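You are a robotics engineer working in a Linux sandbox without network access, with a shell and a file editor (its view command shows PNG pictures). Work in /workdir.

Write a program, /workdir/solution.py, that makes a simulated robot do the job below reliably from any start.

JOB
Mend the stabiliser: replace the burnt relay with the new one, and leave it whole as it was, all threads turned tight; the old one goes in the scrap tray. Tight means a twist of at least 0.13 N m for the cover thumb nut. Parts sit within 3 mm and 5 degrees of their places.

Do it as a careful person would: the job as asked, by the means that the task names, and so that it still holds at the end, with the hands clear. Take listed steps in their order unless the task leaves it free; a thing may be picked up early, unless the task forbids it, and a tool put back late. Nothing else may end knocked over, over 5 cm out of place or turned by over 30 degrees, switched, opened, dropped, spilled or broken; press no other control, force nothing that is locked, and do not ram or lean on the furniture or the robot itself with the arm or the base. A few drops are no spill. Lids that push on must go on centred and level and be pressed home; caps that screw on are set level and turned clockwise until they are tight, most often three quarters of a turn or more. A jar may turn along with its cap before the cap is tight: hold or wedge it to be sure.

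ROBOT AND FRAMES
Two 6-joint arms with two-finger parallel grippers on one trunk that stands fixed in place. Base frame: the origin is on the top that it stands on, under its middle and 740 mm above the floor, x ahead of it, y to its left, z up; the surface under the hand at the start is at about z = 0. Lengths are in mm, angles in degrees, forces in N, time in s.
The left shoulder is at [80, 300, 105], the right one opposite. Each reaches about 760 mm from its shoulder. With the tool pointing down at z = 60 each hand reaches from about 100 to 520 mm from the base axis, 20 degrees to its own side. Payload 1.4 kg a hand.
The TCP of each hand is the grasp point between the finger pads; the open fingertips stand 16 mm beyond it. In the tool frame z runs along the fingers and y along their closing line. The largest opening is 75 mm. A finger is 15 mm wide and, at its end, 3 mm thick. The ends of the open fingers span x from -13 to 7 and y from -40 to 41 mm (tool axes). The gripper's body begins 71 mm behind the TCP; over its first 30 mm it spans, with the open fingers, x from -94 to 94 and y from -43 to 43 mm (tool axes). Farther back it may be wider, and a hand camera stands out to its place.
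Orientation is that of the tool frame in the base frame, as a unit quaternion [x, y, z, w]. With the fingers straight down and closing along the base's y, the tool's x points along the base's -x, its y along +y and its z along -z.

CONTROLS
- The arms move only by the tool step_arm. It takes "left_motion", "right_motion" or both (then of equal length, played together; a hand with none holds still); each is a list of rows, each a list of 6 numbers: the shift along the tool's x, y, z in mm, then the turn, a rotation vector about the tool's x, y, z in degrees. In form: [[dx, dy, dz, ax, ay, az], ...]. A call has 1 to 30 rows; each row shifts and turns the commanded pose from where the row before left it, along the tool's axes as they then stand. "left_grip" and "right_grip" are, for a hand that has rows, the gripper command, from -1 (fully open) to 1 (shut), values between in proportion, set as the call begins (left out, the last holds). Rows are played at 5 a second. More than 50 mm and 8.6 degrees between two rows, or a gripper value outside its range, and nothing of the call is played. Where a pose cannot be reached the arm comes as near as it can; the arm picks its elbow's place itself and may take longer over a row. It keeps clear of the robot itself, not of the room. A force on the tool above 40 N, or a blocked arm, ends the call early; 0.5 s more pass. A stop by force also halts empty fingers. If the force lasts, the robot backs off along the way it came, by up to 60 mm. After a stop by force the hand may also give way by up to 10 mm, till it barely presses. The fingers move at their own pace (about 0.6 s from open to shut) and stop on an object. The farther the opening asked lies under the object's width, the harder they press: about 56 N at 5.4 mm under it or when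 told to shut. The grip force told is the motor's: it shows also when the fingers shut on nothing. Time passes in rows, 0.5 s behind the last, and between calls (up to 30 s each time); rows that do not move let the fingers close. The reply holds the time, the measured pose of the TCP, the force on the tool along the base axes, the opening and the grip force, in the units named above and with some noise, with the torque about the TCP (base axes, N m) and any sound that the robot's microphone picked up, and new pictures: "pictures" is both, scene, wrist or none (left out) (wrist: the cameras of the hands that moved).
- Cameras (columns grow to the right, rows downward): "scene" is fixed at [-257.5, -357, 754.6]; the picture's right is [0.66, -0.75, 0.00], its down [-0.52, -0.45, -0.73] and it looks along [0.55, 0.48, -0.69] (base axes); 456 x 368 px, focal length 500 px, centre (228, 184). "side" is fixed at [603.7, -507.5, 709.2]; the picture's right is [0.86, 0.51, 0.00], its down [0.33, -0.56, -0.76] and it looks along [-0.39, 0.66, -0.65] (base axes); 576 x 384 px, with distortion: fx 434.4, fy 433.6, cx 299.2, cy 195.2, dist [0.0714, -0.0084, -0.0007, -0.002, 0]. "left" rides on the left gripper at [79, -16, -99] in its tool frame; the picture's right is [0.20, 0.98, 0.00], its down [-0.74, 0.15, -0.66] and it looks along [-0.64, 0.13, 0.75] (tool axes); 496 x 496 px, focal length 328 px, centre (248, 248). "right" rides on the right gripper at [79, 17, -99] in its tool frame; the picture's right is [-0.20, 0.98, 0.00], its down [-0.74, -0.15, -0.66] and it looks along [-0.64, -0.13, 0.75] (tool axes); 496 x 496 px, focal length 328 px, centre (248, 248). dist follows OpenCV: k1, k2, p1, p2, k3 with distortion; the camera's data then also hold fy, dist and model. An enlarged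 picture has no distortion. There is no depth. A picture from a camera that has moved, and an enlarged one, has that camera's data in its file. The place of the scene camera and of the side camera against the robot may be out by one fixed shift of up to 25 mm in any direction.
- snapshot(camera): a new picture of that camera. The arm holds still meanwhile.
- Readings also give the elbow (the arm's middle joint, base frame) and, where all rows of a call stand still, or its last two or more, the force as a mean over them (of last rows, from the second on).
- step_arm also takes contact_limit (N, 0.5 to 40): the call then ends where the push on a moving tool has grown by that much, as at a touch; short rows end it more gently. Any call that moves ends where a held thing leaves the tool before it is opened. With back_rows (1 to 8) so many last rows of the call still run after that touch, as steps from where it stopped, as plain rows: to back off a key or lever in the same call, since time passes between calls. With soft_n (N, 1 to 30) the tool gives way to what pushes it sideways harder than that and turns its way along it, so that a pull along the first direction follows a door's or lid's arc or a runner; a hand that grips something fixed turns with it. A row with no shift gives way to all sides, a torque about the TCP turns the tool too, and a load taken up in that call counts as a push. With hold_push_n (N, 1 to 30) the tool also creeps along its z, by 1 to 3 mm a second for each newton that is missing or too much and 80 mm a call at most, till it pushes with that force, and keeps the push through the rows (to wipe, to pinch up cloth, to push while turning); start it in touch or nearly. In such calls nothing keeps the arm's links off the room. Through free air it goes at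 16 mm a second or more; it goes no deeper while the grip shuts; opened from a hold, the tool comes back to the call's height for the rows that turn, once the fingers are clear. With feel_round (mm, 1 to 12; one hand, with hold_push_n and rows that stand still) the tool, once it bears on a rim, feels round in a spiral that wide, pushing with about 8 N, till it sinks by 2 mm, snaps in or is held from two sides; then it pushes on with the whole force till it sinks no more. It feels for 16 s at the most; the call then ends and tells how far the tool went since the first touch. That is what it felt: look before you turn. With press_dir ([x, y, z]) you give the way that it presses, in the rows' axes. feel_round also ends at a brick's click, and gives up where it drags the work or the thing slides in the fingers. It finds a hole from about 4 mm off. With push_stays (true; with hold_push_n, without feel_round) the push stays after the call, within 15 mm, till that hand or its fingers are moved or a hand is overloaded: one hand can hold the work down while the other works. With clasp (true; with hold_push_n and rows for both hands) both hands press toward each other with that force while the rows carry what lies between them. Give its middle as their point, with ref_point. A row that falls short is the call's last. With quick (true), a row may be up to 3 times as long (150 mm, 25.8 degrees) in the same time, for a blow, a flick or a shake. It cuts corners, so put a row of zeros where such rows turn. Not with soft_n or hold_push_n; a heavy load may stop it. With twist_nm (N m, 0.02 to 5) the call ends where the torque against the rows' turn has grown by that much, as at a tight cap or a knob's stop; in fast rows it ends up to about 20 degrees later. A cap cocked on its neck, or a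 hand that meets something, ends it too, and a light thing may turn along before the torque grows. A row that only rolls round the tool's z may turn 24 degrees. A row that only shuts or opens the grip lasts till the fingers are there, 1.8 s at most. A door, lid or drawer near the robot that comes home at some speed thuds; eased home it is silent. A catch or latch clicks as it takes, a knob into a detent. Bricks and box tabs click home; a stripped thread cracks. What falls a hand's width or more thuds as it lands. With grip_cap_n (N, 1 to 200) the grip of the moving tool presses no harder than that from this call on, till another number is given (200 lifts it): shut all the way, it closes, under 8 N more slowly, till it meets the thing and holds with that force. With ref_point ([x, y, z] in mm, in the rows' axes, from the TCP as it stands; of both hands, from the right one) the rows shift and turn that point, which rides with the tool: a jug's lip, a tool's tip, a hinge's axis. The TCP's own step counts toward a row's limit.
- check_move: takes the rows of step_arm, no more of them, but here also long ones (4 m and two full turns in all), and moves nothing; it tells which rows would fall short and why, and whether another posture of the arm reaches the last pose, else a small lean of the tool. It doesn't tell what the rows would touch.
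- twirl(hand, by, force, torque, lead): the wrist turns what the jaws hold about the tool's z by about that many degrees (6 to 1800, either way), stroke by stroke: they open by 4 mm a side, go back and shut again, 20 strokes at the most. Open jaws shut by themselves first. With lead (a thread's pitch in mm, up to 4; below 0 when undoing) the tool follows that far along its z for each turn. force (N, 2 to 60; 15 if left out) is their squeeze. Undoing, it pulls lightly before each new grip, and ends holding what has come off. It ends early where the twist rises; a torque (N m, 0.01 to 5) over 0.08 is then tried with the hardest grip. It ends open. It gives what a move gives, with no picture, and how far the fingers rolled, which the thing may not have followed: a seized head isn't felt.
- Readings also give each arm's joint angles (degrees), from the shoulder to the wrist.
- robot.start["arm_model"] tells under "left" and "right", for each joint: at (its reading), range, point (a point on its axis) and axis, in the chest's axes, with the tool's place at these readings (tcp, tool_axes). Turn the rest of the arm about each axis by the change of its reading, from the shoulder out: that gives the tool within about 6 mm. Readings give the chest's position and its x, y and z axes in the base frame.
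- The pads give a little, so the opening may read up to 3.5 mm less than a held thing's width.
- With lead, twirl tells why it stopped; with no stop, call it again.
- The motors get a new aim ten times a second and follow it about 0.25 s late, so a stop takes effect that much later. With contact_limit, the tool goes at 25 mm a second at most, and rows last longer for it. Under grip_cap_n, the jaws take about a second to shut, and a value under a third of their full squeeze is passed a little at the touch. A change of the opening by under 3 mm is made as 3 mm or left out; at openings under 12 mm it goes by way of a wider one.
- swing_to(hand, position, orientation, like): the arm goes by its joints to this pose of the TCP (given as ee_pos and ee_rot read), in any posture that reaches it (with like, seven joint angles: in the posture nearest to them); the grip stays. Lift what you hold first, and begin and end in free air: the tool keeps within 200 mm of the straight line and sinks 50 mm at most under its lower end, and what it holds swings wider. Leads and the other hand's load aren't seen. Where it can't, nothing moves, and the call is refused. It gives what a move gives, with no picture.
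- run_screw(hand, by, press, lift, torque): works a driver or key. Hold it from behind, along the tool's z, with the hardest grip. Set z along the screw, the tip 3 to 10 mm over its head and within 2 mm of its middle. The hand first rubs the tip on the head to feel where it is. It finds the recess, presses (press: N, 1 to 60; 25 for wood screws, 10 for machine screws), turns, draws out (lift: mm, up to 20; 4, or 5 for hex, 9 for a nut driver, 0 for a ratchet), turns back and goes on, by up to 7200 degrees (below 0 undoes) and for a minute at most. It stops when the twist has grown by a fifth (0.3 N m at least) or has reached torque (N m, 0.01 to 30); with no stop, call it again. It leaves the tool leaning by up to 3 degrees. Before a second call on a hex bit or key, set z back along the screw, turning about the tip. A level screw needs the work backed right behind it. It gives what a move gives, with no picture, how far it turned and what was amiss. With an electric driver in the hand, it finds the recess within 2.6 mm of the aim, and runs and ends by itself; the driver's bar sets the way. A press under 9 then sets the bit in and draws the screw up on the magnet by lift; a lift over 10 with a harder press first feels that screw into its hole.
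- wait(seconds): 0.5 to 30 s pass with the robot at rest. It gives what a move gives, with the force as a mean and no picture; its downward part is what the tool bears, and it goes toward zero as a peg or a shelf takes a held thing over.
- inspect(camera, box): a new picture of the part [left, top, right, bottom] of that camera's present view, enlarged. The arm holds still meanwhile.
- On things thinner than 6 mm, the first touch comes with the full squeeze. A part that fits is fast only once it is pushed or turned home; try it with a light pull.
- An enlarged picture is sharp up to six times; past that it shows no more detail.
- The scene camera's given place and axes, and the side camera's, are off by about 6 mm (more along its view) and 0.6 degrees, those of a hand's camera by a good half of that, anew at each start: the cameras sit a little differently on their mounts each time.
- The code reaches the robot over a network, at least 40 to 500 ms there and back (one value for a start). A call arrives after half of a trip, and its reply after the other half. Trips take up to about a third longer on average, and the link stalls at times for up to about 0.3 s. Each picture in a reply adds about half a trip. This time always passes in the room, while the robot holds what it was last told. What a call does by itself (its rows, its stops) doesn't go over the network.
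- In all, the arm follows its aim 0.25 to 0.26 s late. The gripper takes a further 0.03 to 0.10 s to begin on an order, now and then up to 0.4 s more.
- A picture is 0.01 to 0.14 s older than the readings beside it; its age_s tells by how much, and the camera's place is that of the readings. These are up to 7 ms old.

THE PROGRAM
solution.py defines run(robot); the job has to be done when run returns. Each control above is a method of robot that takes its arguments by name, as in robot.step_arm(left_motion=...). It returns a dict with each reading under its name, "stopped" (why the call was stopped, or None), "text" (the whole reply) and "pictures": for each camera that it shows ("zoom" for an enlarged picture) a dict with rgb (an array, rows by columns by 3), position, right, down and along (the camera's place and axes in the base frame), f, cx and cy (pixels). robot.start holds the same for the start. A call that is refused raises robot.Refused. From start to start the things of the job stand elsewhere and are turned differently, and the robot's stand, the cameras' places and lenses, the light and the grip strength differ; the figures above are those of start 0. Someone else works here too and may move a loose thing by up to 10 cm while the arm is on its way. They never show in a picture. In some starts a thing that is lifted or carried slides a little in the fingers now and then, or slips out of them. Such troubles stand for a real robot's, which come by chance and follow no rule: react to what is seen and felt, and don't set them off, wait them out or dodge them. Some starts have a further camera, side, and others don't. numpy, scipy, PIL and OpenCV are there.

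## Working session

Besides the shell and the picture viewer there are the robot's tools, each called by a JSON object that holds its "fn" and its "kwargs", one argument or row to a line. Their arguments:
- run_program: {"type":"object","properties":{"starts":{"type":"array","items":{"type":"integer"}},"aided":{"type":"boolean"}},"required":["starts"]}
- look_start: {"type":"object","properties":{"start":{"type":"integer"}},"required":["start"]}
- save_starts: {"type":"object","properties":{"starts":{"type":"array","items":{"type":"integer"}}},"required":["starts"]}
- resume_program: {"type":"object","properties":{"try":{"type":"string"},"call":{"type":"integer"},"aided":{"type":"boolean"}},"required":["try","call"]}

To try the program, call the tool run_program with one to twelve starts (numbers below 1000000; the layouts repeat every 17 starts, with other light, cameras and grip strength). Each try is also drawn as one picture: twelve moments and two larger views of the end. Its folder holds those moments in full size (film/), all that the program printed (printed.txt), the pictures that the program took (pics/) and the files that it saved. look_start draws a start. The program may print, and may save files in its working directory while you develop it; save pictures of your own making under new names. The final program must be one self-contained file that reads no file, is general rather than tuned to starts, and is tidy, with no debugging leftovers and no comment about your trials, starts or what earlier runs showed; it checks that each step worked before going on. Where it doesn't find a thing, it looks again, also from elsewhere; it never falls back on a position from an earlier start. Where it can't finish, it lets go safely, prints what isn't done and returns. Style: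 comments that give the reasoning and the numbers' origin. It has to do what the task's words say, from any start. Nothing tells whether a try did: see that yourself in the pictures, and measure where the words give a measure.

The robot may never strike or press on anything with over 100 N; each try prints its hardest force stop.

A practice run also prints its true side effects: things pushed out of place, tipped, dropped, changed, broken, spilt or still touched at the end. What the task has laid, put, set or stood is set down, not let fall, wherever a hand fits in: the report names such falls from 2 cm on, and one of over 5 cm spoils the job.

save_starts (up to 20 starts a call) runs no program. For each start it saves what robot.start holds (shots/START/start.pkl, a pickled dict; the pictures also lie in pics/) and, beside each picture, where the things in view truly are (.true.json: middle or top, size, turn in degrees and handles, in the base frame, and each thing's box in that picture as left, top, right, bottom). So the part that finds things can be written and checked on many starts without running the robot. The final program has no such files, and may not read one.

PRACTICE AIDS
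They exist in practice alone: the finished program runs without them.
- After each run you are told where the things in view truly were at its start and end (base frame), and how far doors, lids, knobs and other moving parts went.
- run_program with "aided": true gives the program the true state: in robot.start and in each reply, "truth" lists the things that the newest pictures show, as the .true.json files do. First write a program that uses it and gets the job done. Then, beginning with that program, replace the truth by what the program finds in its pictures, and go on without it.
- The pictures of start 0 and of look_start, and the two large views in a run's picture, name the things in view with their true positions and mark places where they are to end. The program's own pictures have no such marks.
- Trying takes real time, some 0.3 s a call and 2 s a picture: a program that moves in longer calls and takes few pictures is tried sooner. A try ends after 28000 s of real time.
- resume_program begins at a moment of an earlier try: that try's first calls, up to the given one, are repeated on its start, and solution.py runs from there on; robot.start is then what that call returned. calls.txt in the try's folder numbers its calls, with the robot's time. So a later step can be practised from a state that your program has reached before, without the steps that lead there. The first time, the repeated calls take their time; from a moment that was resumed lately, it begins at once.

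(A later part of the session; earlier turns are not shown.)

```bash
cd /workdir && cat src/a_geom.py src/b_vision.py
```

```text
import cv2
import numpy as np
from scipy import ndimage
from scipy.optimize import least_squares
from scipy.spatial.transform import Rotation

# ---------------------------------------------------------------- geometry
# Poses are 4 x 4 matrices, lengths are in mm and angles in degrees. Most of these helpers also
# take whole arrays, so that thousands of poses can be weighed at once.

EX, EY, EZ = np.eye(3)
norm, inv = np.linalg.norm, np.linalg.inv


def unit(v):
    v = np.asarray(v, float)
    return v / (norm(v, axis=-1, keepdims=True) + 1e-12)


def vector(x=0.0, y=0.0, z=0.0):
    return np.stack(np.broadcast_arrays(x, y, z), -1).astype(float)


def grid(*axes):
    """Every combination of the values, as one flat array for each axis."""
    return [a.ravel().astype(float) for a in np.meshgrid(*axes, indexing="ij")]


def turn(v):
    v = np.radians(np.asarray(v, float))
    return Rotation.from_rotvec(v.reshape(-1, 3)).as_matrix().reshape(v.shape + (3,))


def rotvec(R):
    R = np.asarray(R)[..., :3, :3]
    return np.degrees(Rotation.from_matrix(R.reshape(-1, 3, 3)).as_rotvec()).reshape(R.shape[:-1])


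def pose(p=(0, 0, 0), R=np.eye(3)):
    p, R = np.asarray(p, float), np.asarray(R)[..., :3, :3]
    T = np.zeros(np.broadcast_shapes(p.shape[:-1], R.shape[:-2]) + (4, 4))
    T[..., :3, :3], T[..., :3, 3], T[..., 3, 3] = R, p, 1
    return T


def place(T):
    return T[..., :3, 3]


def shift(x=0.0, y=0.0, z=0.0):
    return pose(vector(x, y, z))


def spin(x=0.0, y=0.0, z=0.0):
    return pose(R=turn(vector(x, y, z)))


def screw(d):
    """The pose with the shift d[:3] and the rotation vector d[3:]."""
    d = np.asarray(d, float)
    return pose(d[..., :3], turn(d[..., 3:]))


def unscrew(T):
    return np.concatenate([place(T), rotvec(T)], -1)


def carry(T, X):
    X = np.asarray(X, float)
    return X @ np.swapaxes(T[..., :3, :3], -1, -2) + (T[..., None, :3, 3] if X.ndim > 1 else place(T))


def heading(v):
    return np.degrees(np.arctan2(v[..., 1], v[..., 0]))


def bearing(angle):
    return vector(np.cos(np.radians(angle)), np.sin(np.radians(angle)))


def wrap(angle, period=360.0):
    return (angle + period / 2) % period - period / 2


def between(a, b):
    return np.degrees(np.arccos(np.clip((unit(a) * unit(b)).sum(-1), -1, 1)))


def corners(low, high, bevel=0.0):
    """The corners of a box; with bevel, those of a box whose edges are cut back by that much."""
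    middle, half = np.add(high, low) / 2, np.subtract(high, low) / 2
    signs = vector(*grid(*[(-1, 1)] * 3))
    return np.vstack([middle + signs * (half - bevel * (1 - axis)) for axis in np.eye(3)[:3 if bevel else 1]])


# ------------------------------------------------------- pictures and edges

class View:
    """A picture with its pinhole camera; T takes camera axes to the base frame."""

    def __init__(self, picture):
        self.rgb = cv2.GaussianBlur(picture["rgb"].astype(np.float32), (0, 0), 0.6)
        self.h, self.w = self.rgb.shape[:2]
        self.f = picture["f"]
        # The given centre counts from the picture's corner, numpy from the first pixel's middle.
        self.c = np.array([picture["cx"], picture["cy"]]) - 0.5
        if picture.get("dist") is not None:
            K = np.array([[self.f, 0, self.c[0]], [0, picture.get("fy", self.f), self.c[1]], [0, 0, 1]])
            square = K.copy()
            square[1, 1] = self.f
            self.rgb = cv2.undistort(self.rgb, K, np.array(picture["dist"], float), None, square)
        axes = np.array([picture["right"], picture["down"], picture["along"]], float).T
        self.T = pose(picture["position"], Rotation.from_matrix(axes).as_matrix())
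        self.hidden = np.zeros((self.h, self.w), np.uint8)

    def pixel(self, Xc):
        return Xc[..., :2] / np.maximum(Xc[..., 2:], 1e-3) * self.f + self.c

    def project(self, X):
        return self.pixel(carry(inv(self.T), X))

    def ray(self, uv):
        d = (np.asarray(uv, float) - self.c) / self.f
        return np.concatenate([d, np.ones(d.shape[:-1] + (1,))], -1) @ self.T[:3, :3].T

    def on_level(self, uv, z):
        d = self.ray(uv)
        return self.T[:3, 3] + d * ((z - self.T[2, 3]) / np.minimum(d[..., 2:], -1e-6))

    def shows(self, uv, margin=2):
        u, v = uv[..., 0], uv[..., 1]
        ok = (u > margin) & (v > margin) & (u < self.w - 1 - margin) & (v < self.h - 1 - margin)
        return ok & (self.hidden[np.clip(v, 0, self.h - 1).astype(int), np.clip(u, 0, self.w - 1).astype(int)] == 0)

    def hide(self, X):
        """Marks what lies within the outline of the points X, or within a third of a degree of it."""
        outline = cv2.convexHull(np.int32(np.clip(self.project(X), -5000, 5000)))
        cv2.fillConvexPoly(self.hidden, outline, 1)
        cv2.polylines(self.hidden, [outline], True, 1, 2 * int(self.f / 164) + 1)

    def colour(self, uv):
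        uv = np.asarray(uv, np.float32)
        flat = uv.reshape(-1, uv.shape[-2], 2) if uv.ndim > 2 else uv.reshape(-1, 1, 2)
        out = cv2.remap(self.rgb, flat[..., 0], flat[..., 1], cv2.INTER_LINEAR, borderMode=cv2.BORDER_REPLICATE)
        return out.reshape(uv.shape[:-1] + (3,))


# What an edge's inner side has more of than its outer side, as weights on the logarithms of red,
# green and blue. Ratios of colours don't change with the light's strength or the camera's cast.
ANY = (0.0, 0.0, 0.0)
BLUE = (-0.9, 0.0, 0.9)
YELLOW = (0.7, 0.2, -0.9)
RED = (1.2, -1.2, 0.0)
DARK = (-0.4, -0.4, -0.4)
LIGHT = (0.4, 0.4, 0.4)
WHITE = (-0.3, 0.0, 1.0)


def edge(points, tangents, inward, cue=ANY, weight=1.0):
    """Edge samples as rows: place, direction, a way to the inner side, colour cue, weight."""
    n = len(points)
    columns = [points, unit(tangents), unit(inward), cue]
    return np.c_[tuple(np.broadcast_to(c, (n, 3)) for c in columns) + (np.full(n, weight),)]


def line(a, b, inward=EZ, cue=ANY, weight=1.0, step=4.0):
    a, b = np.asarray(a, float), np.asarray(b, float)
    n = max(2, int(norm(b - a) / step))
    return edge(a + np.outer((np.arange(n) + 0.5) / n, b - a), b - a, inward, cue, weight)


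def frame(low, high, z, cue, step):
    """A level rectangle."""
    points = vector(*np.array([low, (high[0], low[1]), high, (low[0], high[1])]).T, z)
    return np.vstack([line(a, b, np.cross(EZ, b - a), cue, 1, step) for a, b in zip(points, np.roll(points, -1, 0))])


def ring(centre, radius, cue=ANY, weight=1.0, n=24):
    """A level circle."""
    out = bearing(np.arange(n) * 360 / n)
    return edge(centre + radius * out, np.cross(EZ, out), -out, cue, weight)


def rod(eye, centre, radius, low, high, cue=ANY, weight=1.0, step=3.0):
    """The two outlines of an upright cylinder."""
    gap = np.r_[eye[:2] - centre[:2], 0]
    angle = np.degrees(np.arccos(min(1.0, radius / max(norm(gap), 1e-6))))
    sides = [bearing(heading(gap) + s * angle) for s in (-1, 1)]
    foot = np.r_[centre[:2], 0]
    return np.vstack([line(foot + radius * s + low * EZ, foot + radius * s + high * EZ, -s, cue, weight, step)
                      for s in sides])


def block(eye, low, high, cue=ANY, weight=1.0, crease=0.5, step=4.0, skip=()):
    """The edges of a box that show from eye: outlines with the cue, creases with none.
    skip names faces, as (axis, 0 or 1), whose edges are left out."""
    corner = np.array([low, high], float)
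    faces = [(a, s) for a in range(3) for s in (0, 1)]
    seen = {(a, s): (eye[a] - corner[s, a]) * (2 * s - 1) > 0 for a, s in faces}
    rows = [np.zeros((0, 13))]
    for f in faces:
        for g in faces:
            if f[0] < g[0] and (seen[f] or seen[g]) and f not in skip and g not in skip:
                ends = corner.copy()
                ends[:, f[0]], ends[:, g[0]] = corner[f[1], f[0]], corner[g[1], g[0]]
                inward = np.eye(3)[f[0]] * (1 - 2 * f[1]) + np.eye(3)[g[0]] * (1 - 2 * g[1])
                if seen[f] != seen[g]:
                    rows.append(line(*ends, inward, cue, weight, step))
                elif crease:
                    rows.append(line(*ends, inward, ANY, weight * crease, step))
    return np.vstack(rows)


def drum(centre, radius, low, high):
    """Points around both ends of an upright cylinder."""
    angle, z = grid(np.arange(0, 360, 10), (low, high))
    return centre + radius * bearing(angle) + vector(z=z)


def outline(eye, points, cue=ANY, weight=1.0, step=4.0):
    """The outline, as seen from eye, of the convex body that has these corners."""
    middle = points.mean(0)
    flat = (points - eye) @ np.linalg.svd((middle - eye)[None])[2].T
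    loop = points[cv2.convexHull(np.float32(1000 * flat[:, 1:] / flat[:, :1]), returnPoints=False).ravel()]
    sides = np.roll(loop, -1, 0) - loop
    run = np.r_[0, np.cumsum(norm(sides, axis=1))]
    at = np.arange(step / 2, run[-1], step)
    k = np.searchsorted(run, at) - 1
    samples = loop[k] + unit(sides[k]) * (at - run[k])[:, None]
    return edge(samples, sides[k], middle - samples, cue, weight)


def blocked(points, eye, boxes):
    """Which of the points have one of the boxes (low, high) in their line of sight."""
    d = eye - points[:, None]
    d = np.where(abs(d) < 1e-9, 1e-9, d)
    low, high = np.array(boxes, float).transpose(1, 0, 2)
    a, b = (low + 0.2 - points[:, None]) / d, (high - 0.2 - points[:, None]) / d
    enter, leave = np.minimum(a, b).max(2), np.maximum(a, b).min(2)
    return ((enter < leave) & (leave > 0) & (enter < 1)).any(1)


def unhidden(edges, eye, *boxes):
    return edges[~blocked(edges[:, :3], eye, boxes)]


def apart(edges, eye, *boxes):
    """The samples that have none of the boxes before them or behind them."""
    edges = unhidden(edges, eye, *boxes)
    return unhidden(edges, 2 * edges[:, None, :3] - eye, *boxes)


def edge_profiles(view, T, edges, reach):
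    """For an object at T in camera axes: how much each sample's surroundings look like its edge,
    up to reach pixels to either side, and how the sample moves with a screw of the object."""
    X = carry(T, edges[:, :3])
    uv = view.pixel(X)
    along = view.pixel(X + 0.01 * edges[:, 3:6] @ T[:3, :3].T) - uv
    # An edge that runs away from the camera counts for as much of its length as shows.
    shown = np.minimum(norm(along, axis=1) * X[:, 2] / (0.01 * view.f), 1)
    keep = (X[:, 2] > 20) & view.shows(uv) & (shown > 0.2)
    edges, X, uv, along, shown = edges[keep], X[keep], uv[keep], unit(along[keep]), shown[keep]
    if not len(edges):
        return None
    normal = along[:, ::-1] * [1, -1]
    inward = view.pixel(X + 0.01 * edges[:, 6:9] @ T[:3, :3].T) - uv
    normal *= np.where((normal * inward).sum(1) < 0, -1, 1)[:, None]
    at = uv[:, None] + np.arange(-reach - 1, reach + 2)[None, :, None] * normal[:, None]
    strip = sum(view.colour(at + k * along[:, None]) for k in (-1.5, 0, 1.5)) / 3
    slope = (strip[:, 2:] - strip[:, :-2]) / 2
    # Adding 12 grey levels keeps the grain of dark parts from counting as contrast.
    contrast = slope / (ndimage.uniform_filter1d(strip, 7, axis=1)[:, 1:-1] + 12)
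    cue = edges[:, None, 9:12]
    score = np.where(cue.any(2), (contrast * cue).sum(2), np.sqrt((contrast ** 2).mean(2)))
    score = np.maximum(score, 0) * view.shows(at[:, 1:-1], 1)
    g = np.c_[normal, -(normal * X[:, :2]).sum(1) / X[:, 2]] * (view.f / X[:, 2:]) @ T[:3, :3]
    J = np.c_[g, np.cross(edges[:, :3], g) * np.pi / 180]
    return score, norm(slope, axis=2), J, edges[:, 12] * shown, uv, normal


def edge_offsets(score, steep, gate):
    """The best edge near each sample: its offset in pixels and how far it can be trusted."""
    n, width = score.shape
    rows, offsets = np.arange(n), np.arange(width) - width // 2
    strength = score / (score + 0.05)
    peak = np.zeros_like(score, bool)
    peak[:, 2:-2] = (score[:, 2:-2] >= score[:, 1:-3]) & (score[:, 2:-2] > score[:, 3:-1])
    merit = peak * strength * np.exp(-0.5 * (offsets / gate) ** 2)
    k = np.clip(merit.argmax(1), 2, width - 3)
    trust = np.where((merit.max(1) > 0) & (score[rows, k] > 0.012), strength[rows, k], 0.0)
    # The place comes from the plain slope, which doesn't lean to the darker side as contrast does.
    k = k - 1 + np.stack([steep[rows, k + i] for i in (-1, 0, 1)], 1).argmax(1)
    a, b, c = (steep[rows, k + i] for i in (-1, 0, 1))
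    return offsets[k] + np.clip(0.5 * (a - c) / np.minimum(a - 2 * b + c, -1e-6), -0.7, 0.7), trust


class Fit:
    """An object's pose T, the weight of its edge samples that are in sight (count), the share of
    that which was found (quality), and the covariance of a screw applied in the object's own axes."""

    def __init__(self, T, count=0.0, quality=0.0, cov=None):
        self.T, self.count, self.quality, self.cov = T, count, quality, cov
        # A few samples may well lie on other things' edges, and a third of many do so by chance.
        self.merit = quality * min(1.0, count / 35) ** 0.5
        self.evidence = count * (quality - 0.35)


def fit_edges(views, shape, T, spread, search=True):
    """Moves the pose T until the edges shape(eye) lie on edges in the views.
    spread holds the pose's uncertainty: six standard deviations, or their covariance."""
    spread = np.asarray(spread, float)
    cov = np.diag(spread ** 2) if spread.ndim == 1 else spread
    root = np.linalg.cholesky(cov + 1e-8 * np.eye(6))
    start = T

    def gather(reach):
        parts = []
        for view in views:
            local = inv(view.T) @ T
            parts.append(edge_profiles(view, local, shape(inv(local)[:3, 3]), reach))
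        parts = [p for p in parts if p is not None]
        return [np.concatenate(c) for c in zip(*parts)] if parts else None

    found = gather(6)
    if found is None:
        return Fit(T)
    if search:
        # The offsets are nearly linear in the screw, so thousands of poses can be scored by
        # looking up profiles taken once. The profiles get sharper as the swarm contracts.
        rng = np.random.default_rng(0)
        reach = int(np.clip(3 * np.median(norm(found[2] @ root, axis=1)) + 6, 8, 110))
        score, _, J, weight = gather(reach)[:4]
        strength, A, rows = score / (score + 0.05), J @ root, np.arange(len(J))[:, None]
        swarm = rng.normal(size=(3000, 6)) * 1.2
        for blur in np.geomspace(max(reach / 9, 1.5), 1.0, 9):
            ramp = np.exp(-0.5 * (np.arange(-int(3 * blur), int(3 * blur) + 1) / blur) ** 2)
            near = np.exp(ndimage.grey_dilation(np.log(strength + 1e-3), structure=np.log(ramp)[None]))
            near[:, [0, -1]] = 0.15
            index = np.clip(np.rint(A @ swarm.T) + reach, 0, 2 * reach).astype(int)
            merit = weight @ near[rows, index] / weight.sum() - 0.003 * (swarm ** 2).sum(1)
            elite = swarm[np.argsort(-merit)[:40]]
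            jitter = np.linalg.cholesky(inv(A.T @ A / len(A) / (0.55 * blur) ** 2 + 4 * np.eye(6)))
            swarm = np.vstack([elite, np.repeat(elite, 30, 0) + rng.normal(size=(1200, 6)) @ jitter.T])
        T = T @ screw(root @ elite[0])
    for gate in (4.0, 3.0, 2.0, 1.5, 1.5):
        found = gather(10)
        if found is None:
            return Fit(T)
        score, steep, J, weight = found[:4]
        offset, trust = edge_offsets(score, steep, gate)
        prior, step = inv(root @ root.T), np.zeros(6)
        for _ in range(5):
            # Neighbouring samples err alike, so each counts as if it were good to 1 pixel only.
            w = weight * trust / (1 + ((offset - J @ step) / (0.4 * gate)) ** 2) ** 2
            H = J.T @ (w[:, None] * J) + prior
            step = np.linalg.solve(H, J.T @ (w * offset) - prior @ unscrew(inv(start) @ T))
        T = T @ screw(step)
    # A sample counts as found within 1.2 pixels, or within the 0.4 mm that the shapes are good to.
    good = (trust > 0) & (abs(offset - J @ step) < np.maximum(1.2, 0.4 * norm(J[:, :3], axis=1)))
    return Fit(T, weight.sum(), weight[good].sum() / weight.sum(), inv(H))
```

```bash
cd /workdir && cat src/c_shapes.py src/d_chain.py src/e_room.py
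```

```text
# ------------------------------------------------------------------ shapes
# Sizes were measured by fitting these outlines to many pictures. The stabiliser's frame lies on
# the table under its middle; x points from its front panel to its back, y along its length.

COVER_BOX = ((-60.9, -93, 45.6), (60.9, 93, 122))
HANDLE_BOX = ((-6.8, -40.5, 140), (6.8, 40.5, 152))
STUDS = (vector(-36, 72), vector(36, -72))
COVER_TOP, HOLE_RADIUS, STUD_TOP, NUT_HEIGHT, NUT_RADIUS = 122.0, 4.3, 133.0, 12.9, 11.2
NUT_BOXES = (((-NUT_RADIUS, -NUT_RADIUS, 0), (NUT_RADIUS, NUT_RADIUS, NUT_HEIGHT)),)
# A thumb nut is a knurled rim on a narrower collar.
NUT_RIM, NUT_COLLAR = drum(0, NUT_RADIUS, 4, NUT_HEIGHT), drum(0, 7, 0, 4)
CHASSIS_BOX = ((-64, -96, 6), (64, 96, 46))
CORE_BOX = ((-6.6, -6.7, 46), (22.6, 58.5, 103.4))
COIL_BOX = ((-24, 8, 54), (40, 44, 94))
SOCKET, SOCKET_RADIUS, SOCKET_TOP = vector(-12, -46), 17.0, 62.0
# A relay's frame lies in the underside of its square flange; z leads away from the pins, and the
# key faces -x. Pressed home, it is turned like the stabiliser.
SEAT = pose(SOCKET + 66 * EZ)
RELAY_MIDDLE, RELAY_TOP, PIN_TIP = 15.3, 48.6, -17.9
RELAY_BOXES = (((-17.5, -17.5, 0), (17.5, 17.5, RELAY_TOP)), ((-10, -10, PIN_TIP), (10, 10, 0)))
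# On a relay's top a white mark points to the key; the new one also has a white label there.
KEY_MARK, LABEL = ((-16, -2.05), (-8.9, 2.05)), ((-5.5, -14), (11.55, 14))
MARKS = {"burnt relay": [KEY_MARK], "new relay": [KEY_MARK, LABEL]}
# The holder has a round hole for the pins, so a relay stands in it on its boss, turned any way.
HOLDER_BOX, STAND = ((-30, -30, 0), (30, 30, 20)), shift(z=24)
# The leaflet leans back by 30 degrees on a prop. Its frame lies in the middle of its foot, with y
# up the printed face and z out of it.
LEAFLET, LEAFLET_LEAN = (422.0, 303.0), spin(z=-90) @ spin(x=60)


def cover_shape(eye, nuts=()):
    """The cover, with these of its two nuts screwed down on it."""
    rows = [block(eye, *COVER_BOX, BLUE, 1, 0.4, step=5)]
    for i, stud in enumerate(STUDS):
        rows.append(ring(stud + (COVER_TOP + NUT_HEIGHT) * EZ, NUT_RADIUS, YELLOW) if i in nuts else
                    ring(stud + COVER_TOP * EZ, HOLE_RADIUS, DARK, 1, 12))
    handle = outline(eye, corners(*HANDLE_BOX, 2), np.negative(BLUE), 0.5, 5)
    return np.vstack([unhidden(np.vstack(rows), eye, HANDLE_BOX), handle])


def chassis_shape(eye):
    socket = drum(SOCKET, SOCKET_RADIUS, 46, SOCKET_TOP)
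    studs = [rod(eye, s, 3.9, 48, 118, YELLOW) for s in STUDS] + [rod(eye, s, 2.7, 124, 131, LIGHT, 1, 2) for s in STUDS]
    rows = np.vstack([outline(eye, corners(*CHASSIS_BOX, 2), ANY), outline(eye, socket, DARK, 1, 1.5), *studs])
    core = outline(eye, corners(*CORE_BOX, 1), DARK, 0.7)
    return unhidden(np.vstack([unhidden(rows, eye, CORE_BOX), core]), eye, COIL_BOX)


def relay_shape(eye, new=True):
    """The new relay has a clear amber case with a red coil in it, the burnt one a dark case.
    Flange, boss and spigot are all black, so their edges show only against other things."""
    flange_box, case_box = ((-17.4, -17.4, 0), (17.4, 17.4, 4.4)), ((-17.5, -17.5, 4.4), RELAY_BOXES[0][1])
    plug_boxes = ((-14.5, -8, -4), (14.5, 8, 0)), ((-8, -14.5, -4), (8, 14.5, 0)), RELAY_BOXES[1]
    case = outline(eye, corners(*RELAY_BOXES[0], 2), YELLOW if new else DARK, 1, 2)
    flange = outline(eye, corners(*flange_box, 0.6), DARK, 1, 2)
    boss = outline(eye, drum(0, 14.7, -4, 0), DARK, 1, 2)
    spigot = outline(eye, drum(0, 3.7, PIN_TIP, -4), DARK, 1, 1.2)
    rows = [unhidden(case[case[:, 2] > 6], eye, flange_box), unhidden(flange[flange[:, 2] >= 2], eye, case_box),
            apart(unhidden(flange[flange[:, 2] < 2], eye, case_box), eye, *plug_boxes),
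            apart(np.vstack([boss[boss[:, 2] < -0.3], spigot[spigot[:, 2] < -15]]), eye, flange_box, case_box)]
    # The coil shows from the sides, except the key's.
    sight = unit(eye - 21 * EZ)
    if new and sight[0] > -0.6 and sight[2] < 0.7:
        rows.append(unhidden(rod(eye, 4 * EX, 8.8, 10, 32, RED, 0.5, 2), eye, flange_box))
    if unit(eye - RELAY_TOP * EZ)[2] > 0.2:
        rows += [frame(*mark, RELAY_TOP + 0.4, WHITE, 2.0) for mark in MARKS["new relay" if new else "burnt relay"]]
    return np.vstack(rows)


def burnt_shape(eye):
    return relay_shape(eye, False)


def holder_shape(eye):
    return np.vstack([outline(eye, corners(*HOLDER_BOX), RED, 1, 3), ring(20 * EZ, 11, DARK)])


def tray_shape(eye):
    return outline(eye, np.vstack([drum(vector(41 * x, 51 * y), 9, 0, 25) for x in (-1, 1) for y in (-1, 1)]), RED)


def nut_shape(eye):
    """A thumb nut, with the origin in the middle of its underside."""
    rows, up = [outline(eye, NUT_RIM, YELLOW, 1, 1.5)], unit(eye - NUT_HEIGHT / 2 * EZ)[2]
    if abs(up) > 0.2:
        rows.append(ring(NUT_HEIGHT * EZ * (up > 0), 3.0, DARK, 0.7, 12))
    if up < 0.3:
        collar = outline(eye, NUT_COLLAR, ANY, 1, 1.5)
        rows.append(collar[collar[:, 2] < 2])
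    return np.vstack(rows)


def leaflet_shape(eye):
    return frame((-LEAFLET[0] / 2, 0), (LEAFLET[0] / 2, LEAFLET[1]), 0, LIGHT, 8)


NUTS = ("first nut", "second nut")
SHAPES = {"chassis": chassis_shape, "cover": cover_shape, "first nut": nut_shape, "second nut": nut_shape,
          "new relay": relay_shape, "burnt relay": burnt_shape, "holder": holder_shape, "tray": tray_shape}
# What the hands have to keep clear of.
BOXES = {
    "chassis": [((-67, -96, 0), (64, 96, 46)), CORE_BOX, COIL_BOX, (SOCKET + [-16, -16, 46], SOCKET + [16, 16, 62])]
    + [(stud + [-3.5, -3.5, 46], stud + [3.5, 3.5, STUD_TOP]) for stud in STUDS]
    + [(post + [-4, -4, 46], post + [4, 4, 73]) for post in vector(*grid((-54, 54), (-86, 86)))],
    "cover": [COVER_BOX, ((-7, -41, 122), (7, 41, 152))],
    "first nut": NUT_BOXES,
    "second nut": NUT_BOXES,
    "new relay": RELAY_BOXES,
    "burnt relay": RELAY_BOXES,
    "holder": [HOLDER_BOX],
    "tray": [((-50, -60, 0), (50, 60, 4)), ((-50, -60, 0), (-46, 60, 25)), ((46, -60, 0), (50, 60, 25)),
             ((-50, -60, 0), (50, -56, 25)), ((-50, 56, 0), (50, 60, 25))],
}
# Colours against the grey table: the logarithms of red over green, of blue over green and of the
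# brightness, as their usual values and how far they scatter.
TINTS = {
    "chassis": ((0.05, -0.2, 0.6), (0.1, 0.12, 0.3)),
    "cover": ((-0.42, 0.27, -0.3), (0.17, 0.15, 0.5)),
    "first nut": ((0.24, -1.0, -0.3), (0.15, 0.35, 0.5)),
    "second nut": ((0.24, -1.0, -0.3), (0.15, 0.35, 0.5)),
    "new relay": ((0.55, -0.55, -1.0), (0.33, 0.25, 0.5)),
    "burnt relay": ((0.2, -0.12, -1.0), (0.13, 0.12, 0.4)),
    "holder": ((0.6, 0.22, 0.25), (0.22, 0.13, 0.5)),
    "tray": ((1.4, -0.18, -0.5), (0.35, 0.15, 0.5)),
}


def middle(name, T):
    return carry(T, np.mean(BOXES[name][0], 0))


def size(name):
    """The radius of a ball around the thing's middle that holds it."""
    points = np.reshape(BOXES[name], (-1, 3))
    return norm(points - np.mean(BOXES[name][0], 0), axis=1).max()


def stances(name):
    """The poses that a thing may rest in on a level top, with its middle over the origin."""
    if "relay" in name:
        lying = spin(z=np.arange(0, 360, 30)) @ shift(z=17.5) @ spin(x=-90) @ shift(z=-RELAY_MIDDLE)
        return np.concatenate([lying, spin(z=[0, 30, 60]) @ shift(z=RELAY_TOP) @ spin(x=180)])
    if name in NUTS:
        on_rim = spin(z=np.arange(0, 360, 30)) @ shift(z=NUT_RADIUS) @ spin(y=90) @ shift(z=-NUT_HEIGHT / 2)
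        return np.concatenate([[np.eye(4), shift(z=NUT_HEIGHT) @ spin(y=180)], on_rim])
    alike = {"chassis": 360, "cover": 180, "tray": 180, "holder": 90}[name]
    return spin(z=np.arange(-alike // 2, alike // 2, 22.5)) @ shift(z=-BOXES[name][0][0][2])


def nut_layings():
    """A nut that leans by up to 30 degrees drops upright. Near the table a hand can turn it by
    only 80 degrees, so one that lies on its head is first stood on its rim, which counts as a
    long fall."""
    lean, yaw = np.c_[grid((0, 15, -15, 30, -30), [0]), grid((90, 102), range(0, 360, 60))]
    T = spin(y=lean) @ spin(z=yaw)
    T = shift(z=-carry(T, np.vstack([NUT_RIM, NUT_COLLAR]))[..., 2].min(-1)) @ T
    return T, abs(lean) / 3


def layings(name):
    """Ways to lay a thing down so that it ends in its first stance, as poses in its own axes, and
    how far it sinks when let go. A relay may lie on any face. Held from one end, it can't be laid
    flat; it is leant on the other end, 33 mm from its middle, and sinks on its side."""
    if name in NUTS:
        return nut_layings()
    if "relay" not in name:
        return np.eye(4)[None], np.zeros(1)
    lean, face = grid((0, 15, -15, 30, -30, 45, -45, 60), range(0, 360, 90))
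    end = np.where(lean < 0, 33, -33)
    T = shift(y=end) @ spin(x=lean - 90) @ spin(z=face) @ shift(z=-RELAY_MIDDLE - end)
    T = shift(z=-carry(T, np.vstack([corners(*box) for box in RELAY_BOXES]))[..., 2].min(-1)) @ T
    return inv(stances(name)[0]) @ T, abs(carry(T, RELAY_MIDDLE * EZ)[:, 2] - 17.5)


# The fingers' outlines as the left hand's camera sees them (the right hand is its mirror image):
# which finger, whether the edge is its back, and the two ends as x, way out from the pad, z.
FINGER_EDGES = (
    (-1, True, (5.48, 2.75, 15.85), (5.47, 7.16, -8.82)),
    (-1, True, (5.77, 6.35, -8.81), (5.7, 24.55, -52.14)),
    (-1, False, (-4.68, -0.91, 15.08), (-57.56, 2.64, -39.87)),
    (1, True, (5.86, 3.3, 12.45), (5.84, 8.75, -17.3)),
    (1, True, (6.08, 9.79, -17.29), (5.66, 22.49, -46.64)),
    (1, False, (-5.57, -0.48, 15.27), (-51.94, 2.43, -35.44)),
    (1, False, (7.16, 0.16, 15.61), (-4.59, 0.13, 15.84)),
)
# Hulls that hide things from the camera: a finger (as above) and the rail that carries both.
FINGER_HULLS = (
    ((7.3, -1, 17.5), (-6, -1, 17.5), (7.3, 3.5, 17.5), (-6, 3.5, 17.5), (7.3, 9, -13), (7.3, -1, -13), (-31, 0, -13)),
    ((7.3, 8, -11), (7.3, -1, -11), (-29, 0, -11), (7.3, 28, -55), (7.3, 0, -55), (-73, 2, -55), (-73, 28, -55)),
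)
RAIL_BOX = ((-90, -60, -74), (14, 60, -70))
# Balls (x, y, z, radius) that fill a finger, and the rest of the hand with its camera.
FINGER_BALLS = ((5, 1.5, 14, 2.5), (-3, 1.5, 14, 2.5), (4, 3, 0, 4), (-14, 3, 0, 4.5), (2, 5, -15, 7), (-24, 5, -15, 8),
                (-1, 8, -32, 11), (-20, 8, -32, 11), (-38, 8, -32, 12), (-6, 12, -54, 17), (-33, 12, -54, 17),
                (-58, 12, -54, 17), (-80, 12, -59, 17))
HAND_BALLS = np.array([(x, y, -86, 24) for x in (-8, -44, -80) for y in (-40, 0, 40)]
                      + [(-44, 0, -125, 42), (84, -16, -106, 25), (50, -14, -116, 15), (15, -10, -126, 15)], float)


def finger_points(points, finger, opening, mirror):
    points = np.array(points, float)
    points[:, 1] = mirror * finger * (points[:, 1] + opening / 2)
    return points


def finger_shape(opening, mirror):
    rows = []
    for finger, back, a, b in FINGER_EDGES:
        a, b = finger_points([a, b], finger, opening, mirror)
        inward = mirror * finger * (-EY if back else EY)
        rows.append(line(a + 0.1 * (b - a), b - 0.1 * (b - a), inward, DARK, 1, 1.5 if b[2] > -20 else 3))
    return np.vstack(rows)


# -------------------------------------------------------------- kinematics

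def tool_pose(p, yaw, tilt=0.0, roll=0.0):
    """Fingers down at p, tipped by tilt towards the heading yaw and rolled about themselves."""
    return pose(p) @ spin(z=yaw) @ spin(y=180 - np.asarray(tilt)) @ spin(z=roll)


class Chain:
    """An arm's geometry: a turret, three joints that pitch, one that swings the hand sideways and
    one that rolls it. The last two axes meet in the wrist, so the joints can be solved directly."""

    def __init__(self, start, side):
        model = start["arm_model"][side]
        self.joints = [i for i, (low, high) in enumerate(model["range"]) if high > low]
        chest = pose(start["chest position"], np.array(start["chest axes"]).T)
        self.home = np.array(model["at"])[self.joints]
        self.low, self.high = np.array(model["range"])[self.joints].T
        self.points = points = carry(chest, np.array(model["point"])[self.joints])
        self.axes = axes = unit(np.array(model["axis"])[self.joints] @ chest[:3, :3].T)
        self.tool = chest @ pose(model["tcp"], turn(rotvec(np.array(model["tool_axes"]).T)))
        self.base = points[0] * [1, 1, 0]
        self.twists = np.zeros((6, 4, 4))
        self.twists[:, :3, :3] = np.cross(np.eye(3), axes[:, None])
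        self.twists[:, :3, 3] = np.cross(points, axes)
        self.wrist = points[5] + axes[5] * ((points[4] - points[5]) @ axes[5])
        self.lengths = norm(np.diff([*points[1:4], self.wrist], axis=0), axis=1)
        self.signs = np.sign([axes[0, 2], 1, 1, 1, axes[4] @ np.cross(self.tool[:3, 2], axes[3]),
                              axes[5] @ self.tool[:3, 2]])
        self.offsets = self.home - self.signs * self.angles(self.tool)[0]

    def links(self, q):
        """What the joint angles q do to each link, from where it is in the model's own posture."""
        a = np.radians(q - self.home)[..., None, None]
        steps = np.eye(4) + np.sin(a) * self.twists + (1 - np.cos(a)) * (self.twists @ self.twists)
        links = [steps[..., 0, :, :]]
        for j in range(1, 6):
            links.append(links[-1] @ steps[..., j, :, :])
        return links

    def forward(self, q):
        return self.links(q)[5] @ self.tool

    def angles(self, T):
        """The six angles of the posture with the elbow up, and by how many mm the arm is too short."""
        wrist, z = carry(T @ inv(self.tool), self.wrist), T[..., :3, 2]
        yaw = heading(wrist - self.base)
        out, across = bearing(yaw), bearing(yaw + 90)
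        swing = np.arcsin(np.clip((z * across).sum(-1), -1, 1))
        pitch = np.arctan2((z * out).sum(-1), z[..., 2]) % (2 * np.pi)
        upper, fore, last = self.lengths
        r = norm((wrist - self.base)[..., :2], axis=-1) - last * np.sin(pitch)
        r = r - norm((self.points[1] - self.base)[:2])
        h = wrist[..., 2] - last * np.cos(pitch) - self.points[1, 2]
        span = np.hypot(r, h)
        elbow = np.arccos(np.clip((span ** 2 - upper ** 2 - fore ** 2) / (2 * upper * fore), -1, 1))
        shoulder = np.arctan2(r, h) - np.arctan2(fore * np.sin(elbow), upper + fore * np.cos(elbow))
        roll = np.arctan2((T[..., :3, 0] * across).sum(-1), (T[..., :3, 1] * across).sum(-1))
        angles = np.degrees([shoulder, elbow, pitch - shoulder - elbow, swing, roll])
        return np.stack([yaw, *angles], -1), np.maximum(span - upper - fore, 0)

    def backward(self, T):
        angles, short = self.angles(T)
        return self.offsets + self.signs * angles, short

    def slack(self, q):
        """How many degrees the joint nearest to its end stop has left."""
        return np.minimum(q - self.low, self.high - q).min(-1)


# --------------------------------------------------------------- obstacles

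class Stuck(Exception):
    """A step that can't be finished; the text tells what went wrong."""


class Lost(Stuck):
    """A thing isn't where it was thought to be."""

    def __init__(self, name, why):
        super().__init__(f"the {name} {why}")
        self.name = name


def beads(a, b, first, last, n):
    """n balls (x, y, z, radius) from a to b, their radius going from first to last."""
    return np.linspace([*a, first], [*b, last], n)


def balls_of(boxes, wanted):
    """Balls of about that radius which together fill the boxes."""
    out = []
    for low, high in boxes:
        extent = np.subtract(high, low)
        radius = min(wanted, extent.min() / 2)
        axes = [np.linspace(a + radius, b - radius, int(np.ceil((b - a - 2 * radius) / (1.5 * wanted))) + 1)
                for a, b in zip(low, high)]
        centres = vector(*grid(*axes))
        out.append(np.c_[centres, np.full(len(centres), 1.25 * radius)])
    return np.vstack(out)


def carry_balls(T, balls):
    centres = carry(T, balls[:, :3])
    return np.concatenate([centres, np.broadcast_to(balls[:, 3:], centres.shape[:-1] + (1,))], -1)


def ball_gap(a, b):
    """The least gap between two sets of balls."""
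    A, B = a[..., :3], b[..., :3]
    square = (A ** 2).sum(-1)[..., None] + (B ** 2).sum(-1)[..., None, :] - 2 * A @ np.swapaxes(B, -1, -2)
    return (np.sqrt(np.maximum(square, 0)) - a[..., 3:] - b[..., None, :, 3]).min((-1, -2))


class Room:
    """What stands on the table, by name: each thing is a pose and some boxes in its own axes.
    While small things may lie anywhere, the table counts as being as high as they are."""

    def __init__(self):
        self.things, self.arms, self.table = {}, [], 0.0

    def __getitem__(self, name):
        return self.things[name][0]

    def __contains__(self, name):
        return name in self.things

    def put(self, name, T, boxes=None):
        self.things[name] = (T, np.array(BOXES[name] if boxes is None else boxes, float))

    def take(self, name):
        self.things.pop(name, None)

    def gap(self, balls, skip=()):
        """The least gap between the balls and any thing; below 0 where they meet."""
        gap = np.full(balls.shape[:-1], np.inf) if "table" in skip else balls[..., 2] - self.table
        for name, (T, boxes) in self.things.items():
            if name not in skip:
                X = carry(inv(T), balls[..., :3])
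                for low, high in boxes:
                    x, y, z = (np.maximum(low[k] - X[..., k], X[..., k] - high[k]) for k in range(3))
                    outside = np.sqrt(np.maximum(x, 0) ** 2 + np.maximum(y, 0) ** 2 + np.maximum(z, 0) ** 2)
                    gap = np.minimum(gap, outside + np.minimum(np.maximum(np.maximum(x, y), z), 0))
        return (gap - balls[..., 3]).min(-1)

    def top(self, points):
        """The points, which lie on the table, raised to the top of whatever stands there."""
        tops = points.copy()
        for name, (T, boxes) in self.things.items():
            if name in BOXES and T[2, 2] > 0.99:
                X = carry(inv(T), points)[..., :2]
                for low, high in boxes:
                    within = ((X > low[:2]) & (X < high[:2])).all(-1)
                    tops[within, 2] = np.maximum(tops[within, 2], T[2, 3] + high[2])
        return tops

    def in_sight(self, points, eye, skip=(), looker=None):
        """Which of the points show from eye past the things and the arms. What the looker's own
        hand hides is marked in its pictures."""
        clear = np.ones(len(points), bool)
        for name, (T, boxes) in self.things.items():
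            if name not in skip:
                clear &= ~blocked(carry(inv(T), points), carry(inv(T), eye), boxes)
        for arm in self.arms:
            *links, hand, load = arm.bulk_now()
            balls = np.vstack([*links, load] + [hand] * (arm is not looker))
            along = unit(points - eye) @ (balls[:, :3] - eye).T
            met = ((balls[:, :3] - eye) ** 2).sum(1) - along ** 2 < balls[:, 3] ** 2
            clear &= ~(met & (along > 0) & (along < norm(points - eye, axis=1)[:, None])).any(1)
        return clear
```

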